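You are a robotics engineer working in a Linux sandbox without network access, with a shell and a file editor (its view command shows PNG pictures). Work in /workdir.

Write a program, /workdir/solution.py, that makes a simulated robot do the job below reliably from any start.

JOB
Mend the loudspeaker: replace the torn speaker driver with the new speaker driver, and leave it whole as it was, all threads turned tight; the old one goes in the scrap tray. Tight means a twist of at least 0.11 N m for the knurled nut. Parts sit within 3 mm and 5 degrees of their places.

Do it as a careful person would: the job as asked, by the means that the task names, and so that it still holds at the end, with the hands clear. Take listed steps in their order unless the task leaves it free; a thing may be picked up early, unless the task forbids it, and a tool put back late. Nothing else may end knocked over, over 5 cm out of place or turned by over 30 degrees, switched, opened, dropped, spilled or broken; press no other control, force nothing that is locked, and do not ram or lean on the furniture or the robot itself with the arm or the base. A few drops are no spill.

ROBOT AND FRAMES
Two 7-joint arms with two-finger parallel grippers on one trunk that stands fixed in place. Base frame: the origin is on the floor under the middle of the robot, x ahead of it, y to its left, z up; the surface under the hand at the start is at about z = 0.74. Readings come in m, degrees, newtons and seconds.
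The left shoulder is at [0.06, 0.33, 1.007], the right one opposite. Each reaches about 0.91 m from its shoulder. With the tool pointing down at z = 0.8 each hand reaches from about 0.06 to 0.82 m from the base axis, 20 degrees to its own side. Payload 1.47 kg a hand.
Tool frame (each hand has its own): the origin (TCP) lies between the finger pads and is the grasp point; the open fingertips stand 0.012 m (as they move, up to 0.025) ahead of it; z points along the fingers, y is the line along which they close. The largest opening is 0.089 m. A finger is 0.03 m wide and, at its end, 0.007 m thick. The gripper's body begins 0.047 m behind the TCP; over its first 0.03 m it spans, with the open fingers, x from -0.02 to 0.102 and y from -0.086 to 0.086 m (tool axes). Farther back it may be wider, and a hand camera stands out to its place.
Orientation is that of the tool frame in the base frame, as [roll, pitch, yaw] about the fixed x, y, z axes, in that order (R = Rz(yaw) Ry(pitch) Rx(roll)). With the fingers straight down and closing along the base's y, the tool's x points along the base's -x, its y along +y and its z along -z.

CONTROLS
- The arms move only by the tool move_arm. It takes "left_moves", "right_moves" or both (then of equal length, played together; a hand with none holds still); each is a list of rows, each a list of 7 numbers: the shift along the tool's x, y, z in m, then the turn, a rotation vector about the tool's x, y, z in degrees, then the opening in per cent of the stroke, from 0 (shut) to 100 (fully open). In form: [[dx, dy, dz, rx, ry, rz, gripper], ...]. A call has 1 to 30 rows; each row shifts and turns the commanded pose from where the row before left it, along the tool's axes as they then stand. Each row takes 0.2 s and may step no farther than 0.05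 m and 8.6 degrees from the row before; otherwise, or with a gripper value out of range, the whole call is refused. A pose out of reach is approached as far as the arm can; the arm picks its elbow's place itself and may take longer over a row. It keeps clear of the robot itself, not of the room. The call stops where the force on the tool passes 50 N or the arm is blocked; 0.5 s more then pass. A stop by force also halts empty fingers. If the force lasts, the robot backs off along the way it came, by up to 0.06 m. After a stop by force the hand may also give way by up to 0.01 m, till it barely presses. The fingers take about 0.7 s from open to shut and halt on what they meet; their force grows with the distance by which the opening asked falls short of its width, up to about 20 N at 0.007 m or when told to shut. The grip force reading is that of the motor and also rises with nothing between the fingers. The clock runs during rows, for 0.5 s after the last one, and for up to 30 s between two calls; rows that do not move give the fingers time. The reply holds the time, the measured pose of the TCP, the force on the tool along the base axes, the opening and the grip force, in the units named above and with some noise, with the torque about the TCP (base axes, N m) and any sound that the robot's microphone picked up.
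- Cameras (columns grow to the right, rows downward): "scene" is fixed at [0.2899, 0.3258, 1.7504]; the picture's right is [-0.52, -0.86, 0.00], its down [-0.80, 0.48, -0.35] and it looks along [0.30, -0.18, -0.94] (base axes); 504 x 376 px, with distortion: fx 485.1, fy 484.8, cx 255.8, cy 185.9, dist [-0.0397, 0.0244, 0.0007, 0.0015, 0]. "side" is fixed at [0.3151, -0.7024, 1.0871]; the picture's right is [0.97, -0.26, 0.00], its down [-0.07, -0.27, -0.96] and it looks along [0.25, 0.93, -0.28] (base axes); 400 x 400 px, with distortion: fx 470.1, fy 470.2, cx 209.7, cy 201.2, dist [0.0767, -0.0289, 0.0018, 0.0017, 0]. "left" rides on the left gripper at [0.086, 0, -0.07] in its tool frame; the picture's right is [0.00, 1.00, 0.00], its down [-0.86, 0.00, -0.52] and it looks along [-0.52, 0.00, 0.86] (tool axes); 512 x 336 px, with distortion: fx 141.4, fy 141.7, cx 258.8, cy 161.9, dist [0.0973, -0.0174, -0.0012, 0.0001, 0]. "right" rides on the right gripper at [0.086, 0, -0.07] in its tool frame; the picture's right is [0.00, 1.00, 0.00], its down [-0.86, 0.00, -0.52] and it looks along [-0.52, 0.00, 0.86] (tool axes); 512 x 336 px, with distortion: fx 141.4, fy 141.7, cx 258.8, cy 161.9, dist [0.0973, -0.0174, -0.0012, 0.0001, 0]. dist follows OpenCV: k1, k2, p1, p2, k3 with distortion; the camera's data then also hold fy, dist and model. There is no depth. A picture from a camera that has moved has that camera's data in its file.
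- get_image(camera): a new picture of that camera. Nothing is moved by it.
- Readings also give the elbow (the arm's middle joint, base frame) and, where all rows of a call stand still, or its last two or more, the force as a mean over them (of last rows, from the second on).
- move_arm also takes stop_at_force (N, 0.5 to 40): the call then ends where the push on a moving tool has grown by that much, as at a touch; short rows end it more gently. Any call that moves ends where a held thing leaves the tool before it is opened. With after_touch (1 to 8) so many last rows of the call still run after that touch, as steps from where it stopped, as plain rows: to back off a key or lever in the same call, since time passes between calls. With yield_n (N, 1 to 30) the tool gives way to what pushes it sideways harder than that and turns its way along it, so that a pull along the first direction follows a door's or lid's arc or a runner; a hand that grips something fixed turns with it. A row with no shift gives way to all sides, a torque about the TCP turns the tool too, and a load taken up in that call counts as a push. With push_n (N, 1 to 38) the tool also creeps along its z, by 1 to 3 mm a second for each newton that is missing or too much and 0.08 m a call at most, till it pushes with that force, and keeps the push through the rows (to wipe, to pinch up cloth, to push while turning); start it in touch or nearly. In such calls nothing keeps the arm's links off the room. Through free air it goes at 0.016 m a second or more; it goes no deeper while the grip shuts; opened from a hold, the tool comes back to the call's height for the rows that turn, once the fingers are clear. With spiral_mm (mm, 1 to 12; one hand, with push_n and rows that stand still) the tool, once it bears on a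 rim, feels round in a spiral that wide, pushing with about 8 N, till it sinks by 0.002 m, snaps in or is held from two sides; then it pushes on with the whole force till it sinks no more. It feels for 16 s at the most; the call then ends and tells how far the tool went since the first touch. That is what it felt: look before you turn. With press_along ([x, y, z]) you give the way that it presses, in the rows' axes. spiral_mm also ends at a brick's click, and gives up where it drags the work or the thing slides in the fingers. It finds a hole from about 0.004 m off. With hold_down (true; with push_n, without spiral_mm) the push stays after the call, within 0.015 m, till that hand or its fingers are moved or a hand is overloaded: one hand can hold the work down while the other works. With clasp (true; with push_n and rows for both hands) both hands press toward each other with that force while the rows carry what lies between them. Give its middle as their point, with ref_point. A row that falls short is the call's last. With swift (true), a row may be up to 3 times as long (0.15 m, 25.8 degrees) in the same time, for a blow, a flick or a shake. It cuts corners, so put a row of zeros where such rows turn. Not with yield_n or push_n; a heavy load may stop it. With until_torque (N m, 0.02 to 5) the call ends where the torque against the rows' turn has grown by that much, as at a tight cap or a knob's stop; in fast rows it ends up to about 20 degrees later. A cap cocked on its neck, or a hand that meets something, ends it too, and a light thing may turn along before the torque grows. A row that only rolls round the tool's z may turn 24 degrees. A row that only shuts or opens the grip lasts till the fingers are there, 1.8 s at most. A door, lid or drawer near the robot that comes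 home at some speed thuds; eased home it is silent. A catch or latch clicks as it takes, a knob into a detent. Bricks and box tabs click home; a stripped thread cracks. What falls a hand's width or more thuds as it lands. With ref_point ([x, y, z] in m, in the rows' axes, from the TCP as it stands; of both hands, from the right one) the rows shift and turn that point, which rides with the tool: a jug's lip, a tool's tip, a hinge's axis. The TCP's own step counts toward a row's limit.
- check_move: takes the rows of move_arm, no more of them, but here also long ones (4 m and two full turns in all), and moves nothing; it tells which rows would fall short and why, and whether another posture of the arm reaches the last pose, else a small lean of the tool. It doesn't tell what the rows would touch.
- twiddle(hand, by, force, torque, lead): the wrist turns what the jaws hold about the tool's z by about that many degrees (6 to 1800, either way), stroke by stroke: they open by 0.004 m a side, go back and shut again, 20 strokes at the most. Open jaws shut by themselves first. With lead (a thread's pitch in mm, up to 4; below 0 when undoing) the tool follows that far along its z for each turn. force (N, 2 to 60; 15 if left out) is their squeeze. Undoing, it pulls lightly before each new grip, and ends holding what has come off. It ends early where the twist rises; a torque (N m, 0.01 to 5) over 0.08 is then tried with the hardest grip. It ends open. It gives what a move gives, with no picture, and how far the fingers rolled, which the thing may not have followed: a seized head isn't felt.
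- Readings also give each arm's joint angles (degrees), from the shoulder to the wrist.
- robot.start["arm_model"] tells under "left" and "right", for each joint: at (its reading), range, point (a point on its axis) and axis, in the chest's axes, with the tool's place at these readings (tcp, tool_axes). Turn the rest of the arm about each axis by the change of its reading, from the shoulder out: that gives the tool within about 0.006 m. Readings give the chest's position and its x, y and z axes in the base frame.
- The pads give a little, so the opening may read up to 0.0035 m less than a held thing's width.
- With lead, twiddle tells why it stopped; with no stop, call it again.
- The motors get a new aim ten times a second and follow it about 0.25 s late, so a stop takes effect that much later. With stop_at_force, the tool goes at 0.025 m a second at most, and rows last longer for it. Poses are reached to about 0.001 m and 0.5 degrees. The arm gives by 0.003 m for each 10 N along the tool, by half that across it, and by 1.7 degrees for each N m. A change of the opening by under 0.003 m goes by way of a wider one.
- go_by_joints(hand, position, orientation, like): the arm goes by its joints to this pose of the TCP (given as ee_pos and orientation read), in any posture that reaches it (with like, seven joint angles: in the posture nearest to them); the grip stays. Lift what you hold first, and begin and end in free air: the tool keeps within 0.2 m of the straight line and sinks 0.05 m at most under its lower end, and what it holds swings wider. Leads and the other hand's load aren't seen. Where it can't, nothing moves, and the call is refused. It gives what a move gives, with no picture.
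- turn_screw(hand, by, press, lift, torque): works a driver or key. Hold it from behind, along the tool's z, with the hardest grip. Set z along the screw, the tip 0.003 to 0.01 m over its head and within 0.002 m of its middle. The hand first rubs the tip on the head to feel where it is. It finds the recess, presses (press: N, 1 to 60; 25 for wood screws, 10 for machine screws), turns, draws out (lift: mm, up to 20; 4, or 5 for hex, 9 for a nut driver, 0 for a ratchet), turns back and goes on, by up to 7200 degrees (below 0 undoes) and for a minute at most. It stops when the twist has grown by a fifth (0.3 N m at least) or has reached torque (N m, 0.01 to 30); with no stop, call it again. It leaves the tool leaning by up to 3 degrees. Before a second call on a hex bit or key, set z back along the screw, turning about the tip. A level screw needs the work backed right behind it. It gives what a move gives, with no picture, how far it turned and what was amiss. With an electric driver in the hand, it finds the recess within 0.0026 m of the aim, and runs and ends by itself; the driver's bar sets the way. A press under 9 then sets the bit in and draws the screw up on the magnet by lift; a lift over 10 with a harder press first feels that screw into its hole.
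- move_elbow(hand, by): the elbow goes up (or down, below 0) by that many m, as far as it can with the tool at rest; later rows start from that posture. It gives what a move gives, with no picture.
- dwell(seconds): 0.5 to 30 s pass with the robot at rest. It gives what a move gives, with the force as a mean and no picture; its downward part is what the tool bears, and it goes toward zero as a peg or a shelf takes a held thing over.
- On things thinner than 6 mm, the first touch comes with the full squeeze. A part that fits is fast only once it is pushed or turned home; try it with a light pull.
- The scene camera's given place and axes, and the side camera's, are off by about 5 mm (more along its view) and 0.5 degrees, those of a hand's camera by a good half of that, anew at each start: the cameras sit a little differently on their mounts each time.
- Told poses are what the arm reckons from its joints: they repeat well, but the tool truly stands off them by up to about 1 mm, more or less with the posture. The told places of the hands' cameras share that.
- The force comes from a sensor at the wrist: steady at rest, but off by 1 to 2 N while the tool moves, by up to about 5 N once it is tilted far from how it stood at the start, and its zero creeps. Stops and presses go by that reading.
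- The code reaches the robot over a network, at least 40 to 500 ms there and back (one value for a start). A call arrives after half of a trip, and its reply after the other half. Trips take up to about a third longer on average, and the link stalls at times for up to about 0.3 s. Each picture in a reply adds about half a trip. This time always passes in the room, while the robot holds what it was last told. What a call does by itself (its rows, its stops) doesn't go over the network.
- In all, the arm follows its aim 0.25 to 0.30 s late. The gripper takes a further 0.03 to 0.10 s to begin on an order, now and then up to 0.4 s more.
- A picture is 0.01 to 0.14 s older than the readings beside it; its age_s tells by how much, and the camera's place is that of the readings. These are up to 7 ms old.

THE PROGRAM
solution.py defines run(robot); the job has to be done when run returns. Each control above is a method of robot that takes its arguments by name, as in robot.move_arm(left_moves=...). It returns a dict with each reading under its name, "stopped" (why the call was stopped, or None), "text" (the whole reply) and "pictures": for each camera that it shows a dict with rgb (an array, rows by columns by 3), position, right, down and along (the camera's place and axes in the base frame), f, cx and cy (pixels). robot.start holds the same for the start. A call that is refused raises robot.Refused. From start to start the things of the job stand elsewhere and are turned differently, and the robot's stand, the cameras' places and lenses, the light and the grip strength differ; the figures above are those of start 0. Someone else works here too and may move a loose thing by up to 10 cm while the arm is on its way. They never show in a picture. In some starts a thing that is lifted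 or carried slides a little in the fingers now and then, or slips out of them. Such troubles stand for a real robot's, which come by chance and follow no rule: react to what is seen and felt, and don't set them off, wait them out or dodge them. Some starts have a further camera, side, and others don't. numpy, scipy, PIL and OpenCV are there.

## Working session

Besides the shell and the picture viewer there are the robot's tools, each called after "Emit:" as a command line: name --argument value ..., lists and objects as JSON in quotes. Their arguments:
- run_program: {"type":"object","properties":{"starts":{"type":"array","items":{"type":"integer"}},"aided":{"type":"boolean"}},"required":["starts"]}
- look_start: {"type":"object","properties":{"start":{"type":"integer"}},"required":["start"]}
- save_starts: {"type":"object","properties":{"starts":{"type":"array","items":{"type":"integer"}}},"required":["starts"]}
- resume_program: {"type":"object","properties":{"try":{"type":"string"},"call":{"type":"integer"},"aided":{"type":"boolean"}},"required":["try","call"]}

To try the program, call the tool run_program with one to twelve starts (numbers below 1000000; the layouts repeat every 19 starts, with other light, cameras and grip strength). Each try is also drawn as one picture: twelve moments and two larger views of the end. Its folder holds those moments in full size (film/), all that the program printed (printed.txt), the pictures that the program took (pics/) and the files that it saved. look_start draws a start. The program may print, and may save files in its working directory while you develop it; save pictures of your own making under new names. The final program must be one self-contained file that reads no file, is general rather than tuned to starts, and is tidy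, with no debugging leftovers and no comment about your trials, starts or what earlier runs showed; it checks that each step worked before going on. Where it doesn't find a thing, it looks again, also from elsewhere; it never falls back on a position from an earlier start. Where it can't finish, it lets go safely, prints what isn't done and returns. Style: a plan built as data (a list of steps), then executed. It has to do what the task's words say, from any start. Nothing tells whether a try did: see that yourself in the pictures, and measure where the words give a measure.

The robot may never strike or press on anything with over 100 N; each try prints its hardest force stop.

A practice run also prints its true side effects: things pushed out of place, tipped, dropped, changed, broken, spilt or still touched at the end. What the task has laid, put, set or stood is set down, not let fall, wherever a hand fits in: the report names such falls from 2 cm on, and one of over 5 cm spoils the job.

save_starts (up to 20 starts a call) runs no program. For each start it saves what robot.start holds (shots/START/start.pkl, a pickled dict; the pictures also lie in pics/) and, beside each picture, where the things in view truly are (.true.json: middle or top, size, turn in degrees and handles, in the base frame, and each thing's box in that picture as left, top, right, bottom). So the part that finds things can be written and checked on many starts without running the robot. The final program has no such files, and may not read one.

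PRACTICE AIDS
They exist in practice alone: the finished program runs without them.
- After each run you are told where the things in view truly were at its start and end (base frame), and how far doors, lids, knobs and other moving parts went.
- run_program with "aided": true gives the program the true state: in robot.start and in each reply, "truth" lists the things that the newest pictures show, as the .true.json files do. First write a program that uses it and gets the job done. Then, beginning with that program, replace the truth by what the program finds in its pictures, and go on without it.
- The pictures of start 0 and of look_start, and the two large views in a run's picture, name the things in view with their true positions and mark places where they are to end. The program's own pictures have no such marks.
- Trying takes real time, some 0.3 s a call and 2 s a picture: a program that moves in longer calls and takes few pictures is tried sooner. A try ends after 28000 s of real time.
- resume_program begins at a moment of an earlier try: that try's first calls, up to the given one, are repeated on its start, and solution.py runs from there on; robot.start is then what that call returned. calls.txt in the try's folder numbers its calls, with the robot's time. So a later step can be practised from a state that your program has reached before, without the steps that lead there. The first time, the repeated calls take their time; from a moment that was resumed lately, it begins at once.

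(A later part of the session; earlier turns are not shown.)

Emit:
run_program --starts '[140,141,142,143,145,146,149,150,151,152]'

```text
start 140: the program ran to its end; ended at 1266 s after 761 calls; force stops 0; side effects: none; picture: runs/057_start140/film.png
truly, at the start (base frame, m): loudspeaker cabinet middle [0.55, 0.23, 0.783], turned -120.0 degrees; new speaker driver middle [0.753, 0.416, 0.761], turned 136.0 degrees; speaker grille middle [0.566, 0.257, 0.828], turned -120.0 degrees; speaker scrap top [0.698, -0.047, 0.744], turned -87.0 degrees
truly, at the end (base frame, m): loudspeaker cabinet middle [0.549, 0.23, 0.783], turned -120.0 degrees; new speaker driver middle [0.565, 0.258, 0.806], turned 60.0 degrees; speaker grille middle [0.565, 0.257, 0.828], turned -120.0 degrees; torn speaker driver middle [0.696, -0.043, 0.765], turned 94.0 degrees; speaker scrap top [0.698, -0.047, 0.744], turned -87.0 degrees
The loudspeaker is mended.

start 141: the program ran to its end; ended at 1186 s after 729 calls; force stops 0; side effects: none; picture: runs/057_start141/film.png
truly, at the start (base frame, m): loudspeaker cabinet middle [0.587, 0.216, 0.783], turned -63.0 degrees; new speaker driver middle [0.587, 0.535, 0.765], turned -75.0 degrees; speaker grille middle [0.572, 0.244, 0.828], turned -63.0 degrees; speaker scrap top [0.601, -0.059, 0.744], turned -89.0 degrees; scrap tray middle [0.601, -0.059, 0.754], turned -89.0 degrees; spares tray middle [0.621, 0.519, 0.747], turned -73.0 degrees
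truly, at the end (base frame, m): loudspeaker cabinet middle [0.586, 0.216, 0.783], turned -62.0 degrees; new speaker driver middle [0.571, 0.244, 0.806], turned -62.0 degrees; speaker grille middle [0.571, 0.244, 0.828], turned -62.0 degrees; torn speaker driver middle [0.601, -0.058, 0.765], turned -89.0 degrees; speaker scrap top [0.601, -0.059, 0.744], turned -89.0 degrees
The loudspeaker is mended.

start 142: the program ran to its end; ended at 1434 s after 744 calls; force stops 0; side effects: none; picture: runs/057_start142/film.png
truly, at the start (base frame, m): loudspeaker cabinet middle [0.54, 0.08, 0.783], turned -110.0 degrees; new speaker driver middle [0.606, 0.436, 0.765], turned -80.0 degrees; speaker grille middle [0.551, 0.11, 0.828], turned -110.0 degrees; speaker scrap top [0.597, -0.245, 0.744], turned -92.0 degrees; spares tray middle [0.597, 0.383, 0.747], turned -70.0 degrees; scrap tray middle [0.597, -0.245, 0.754], turned -92.0 degrees
truly, at the end (base frame, m): loudspeaker cabinet middle [0.539, 0.082, 0.783], turned -110.0 degrees; new speaker driver middle [0.55, 0.113, 0.806], turned -110.0 degrees; speaker grille middle [0.55, 0.112, 0.828], turned -110.0 degrees; torn speaker driver middle [0.599, -0.244, 0.765], turned -92.0 degrees; speaker scrap top [0.597, -0.245, 0.744], turned -92.0 degrees
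The loudspeaker is mended.

start 143: the program ran to its end; ended at 1549 s after 788 calls; force stops 0; side effects: none; picture: runs/057_start143/film.png
truly, at the start (base frame, m): loudspeaker cabinet middle [0.628, 0.125, 0.783], turned -82.0 degrees; new speaker driver middle [0.486, 0.212, 0.761], turned -86.0 degrees; speaker grille middle [0.623, 0.157, 0.828], turned -82.0 degrees; speaker scrap top [0.574, -0.201, 0.744], turned -113.0 degrees; spares tray middle [0.567, 0.416, 0.747], turned -118.0 degrees; scrap tray middle [0.574, -0.201, 0.754], turned -113.0 degrees
truly, at the end (base frame, m): loudspeaker cabinet middle [0.626, 0.126, 0.783], turned -81.0 degrees; new speaker driver middle [0.621, 0.157, 0.806], turned -82.0 degrees; speaker grille middle [0.622, 0.158, 0.828], turned -82.0 degrees; torn speaker driver middle [0.574, -0.199, 0.765], turned -113.0 degrees; speaker scrap top [0.574, -0.201, 0.744], turned -113.0 degrees
The loudspeaker is mended.

start 145: the program ran to its end; ended at 1350 s after 821 calls; force stops 0; side effects: none; picture: runs/057_start145/film.png
truly, at the start (base frame, m): loudspeaker cabinet middle [0.57, 0.087, 0.783], turned -100.0 degrees; new speaker driver middle [0.483, 0.42, 0.761], turned -38.0 degrees; speaker grille middle [0.576, 0.118, 0.828], turned -100.0 degrees; speaker scrap top [0.585, -0.19, 0.744], turned -103.0 degrees; scrap tray middle [0.585, -0.19, 0.754], turned -103.0 degrees
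truly, at the end (base frame, m): loudspeaker cabinet middle [0.57, 0.088, 0.783], turned -100.0 degrees; new speaker driver middle [0.575, 0.119, 0.806], turned -100.0 degrees; speaker grille middle [0.575, 0.119, 0.828], turned -100.0 degrees; torn speaker driver middle [0.588, -0.189, 0.765], turned 77.0 degrees; speaker scrap top [0.585, -0.19, 0.744], turned -103.0 degrees
The loudspeaker is mended.

start 146: the program ran to its end; ended at 1493 s after 774 calls; force stops 0; side effects: none; picture: runs/057_start146/film.png
truly, at the start (base frame, m): loudspeaker cabinet middle [0.611, 0.114, 0.783], turned -110.0 degrees; new speaker driver middle [0.595, 0.455, 0.765], turned -21.0 degrees; speaker grille middle [0.622, 0.144, 0.828], turned -110.0 degrees; speaker scrap top [0.564, -0.222, 0.744], turned -104.0 degrees; scrap tray middle [0.564, -0.222, 0.754], turned -104.0 degrees; spares tray middle [0.628, 0.443, 0.747], turned -72.0 degrees
truly, at the end (base frame, m): loudspeaker cabinet middle [0.611, 0.114, 0.783], turned -110.0 degrees; new speaker driver middle [0.622, 0.144, 0.806], turned -110.0 degrees; speaker grille middle [0.622, 0.144, 0.828], turned -110.0 degrees; torn speaker driver middle [0.566, -0.222, 0.765], turned -104.0 degrees; speaker scrap top [0.564, -0.222, 0.744], turned -104.0 degrees
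The loudspeaker is mended.

start 149: the program ran to its end; ended at 1244 s after 762 calls; force stops 0; side effects: none; picture: runs/057_start149/film.png
truly, at the start (base frame, m): loudspeaker cabinet middle [0.536, 0.046, 0.783], turned -53.0 degrees; new speaker driver middle [0.663, 0.312, 0.761], turned -151.0 degrees; speaker grille middle [0.516, 0.071, 0.828], turned -53.0 degrees; speaker scrap top [0.506, -0.25, 0.744], turned -102.0 degrees; spares tray middle [0.517, 0.338, 0.747], turned -116.0 degrees; scrap tray middle [0.506, -0.25, 0.754], turned -102.0 degrees
truly, at the end (base frame, m): loudspeaker cabinet middle [0.535, 0.047, 0.783], turned -52.0 degrees; new speaker driver middle [0.515, 0.072, 0.806], turned 128.0 degrees; speaker grille middle [0.515, 0.073, 0.828], turned -52.0 degrees; torn speaker driver middle [0.508, -0.25, 0.765], turned 78.0 degrees; speaker scrap top [0.506, -0.25, 0.744], turned -102.0 degrees
The loudspeaker is mended.

start 150: the program ran to its end; ended at 1305 s after 724 calls; force stops 0; side effects: none; picture: runs/057_start150/film.png
truly, at the start (base frame, m): loudspeaker cabinet middle [0.545, 0.145, 0.783], turned -57.0 degrees; new speaker driver middle [0.743, 0.299, 0.761], turned -68.0 degrees; speaker grille middle [0.527, 0.172, 0.828], turned -57.0 degrees; speaker scrap top [0.598, -0.122, 0.744], turned -89.0 degrees; scrap tray middle [0.598, -0.122, 0.754], turned -89.0 degrees; spares tray middle [0.665, 0.401, 0.747], turned -86.0 degrees
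truly, at the end (base frame, m): loudspeaker cabinet middle [0.544, 0.147, 0.783], turned -57.0 degrees; new speaker driver middle [0.525, 0.174, 0.806], turned -57.0 degrees; speaker grille middle [0.526, 0.173, 0.828], turned -57.0 degrees; torn speaker driver middle [0.598, -0.122, 0.765], turned -88.0 degrees; speaker scrap top [0.598, -0.122, 0.744], turned -89.0 degrees
The loudspeaker is mended.

start 151: the program ran to its end; ended at 1328 s after 776 calls; force stops 0; side effects: none; picture: runs/057_start151/film.png
truly, at the start (base frame, m): loudspeaker cabinet middle [0.408, 0.021, 0.783], turned -121.0 degrees; new speaker driver middle [0.622, 0.231, 0.761], turned 87.0 degrees; speaker grille middle [0.424, 0.049, 0.828], turned -121.0 degrees; speaker scrap top [0.464, -0.284, 0.744], turned -59.0 degrees; scrap tray middle [0.464, -0.284, 0.754], turned -59.0 degrees; spares tray middle [0.509, 0.312, 0.747], turned -98.0 degrees
truly, at the end (base frame, m): loudspeaker cabinet middle [0.407, 0.022, 0.783], turned -120.0 degrees; new speaker driver middle [0.423, 0.049, 0.806], turned 59.0 degrees; speaker grille middle [0.423, 0.05, 0.828], turned -120.0 degrees; torn speaker driver middle [0.465, -0.287, 0.765], turned -59.0 degrees; speaker scrap top [0.464, -0.284, 0.744], turned -59.0 degrees; pilot bulb middle [0.55, 0.51, 0.765], turned -90.0 degrees
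The loudspeaker is mended.

start 152: the program ran to its end; ended at 1462 s after 772 calls; force stops 0; side effects: none; picture: runs/057_start152/film.png
truly, at the start (base frame, m): loudspeaker cabinet middle [0.588, 0.153, 0.783], turned -124.0 degrees; new speaker driver middle [0.548, 0.477, 0.765], turned 170.0 degrees; speaker grille middle [0.606, 0.18, 0.828], turned -124.0 degrees; speaker scrap top [0.593, -0.145, 0.744], turned -104.0 degrees; spares tray middle [0.562, 0.416, 0.747], turned -80.0 degrees; scrap tray middle [0.593, -0.145, 0.754], turned -104.0 degrees; pilot bulb middle [0.6, 0.66, 0.765], turned -90.0 degrees; control knob middle [0.645, 0.66, 0.756], turned -40.0 degrees; loudspeaker leaflet middle [0.846, 0.255, 0.873], turned -86.0 degrees; fuse cap middle [0.697, 0.67, 0.761], turned -90.0 degrees; control knob middle [0.647, 0.705, 0.756], turned -125.0 degrees; screening can middle [0.75, 0.657, 0.778], turned -90.0 degrees; red loom middle [0.62, -0.386, 0.743]
truly, at the end (base frame, m): loudspeaker cabinet middle [0.587, 0.154, 0.783], turned -124.0 degrees; new speaker driver middle [0.605, 0.18, 0.806], turned -124.0 degrees; speaker grille middle [0.605, 0.18, 0.828], turned -124.0 degrees; torn speaker driver middle [0.586, -0.137, 0.765], turned -104.0 degrees; speaker scrap top [0.593, -0.145, 0.744], turned -104.0 degrees
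The loudspeaker is mended.
```

```bash
cd /workdir && cmp solution.py solution_v6.py && cmp solution.py runs/057_start152/solution.py && echo same; grep -n "open(\|pickle\|truth" solution.py
```

```text
same
```

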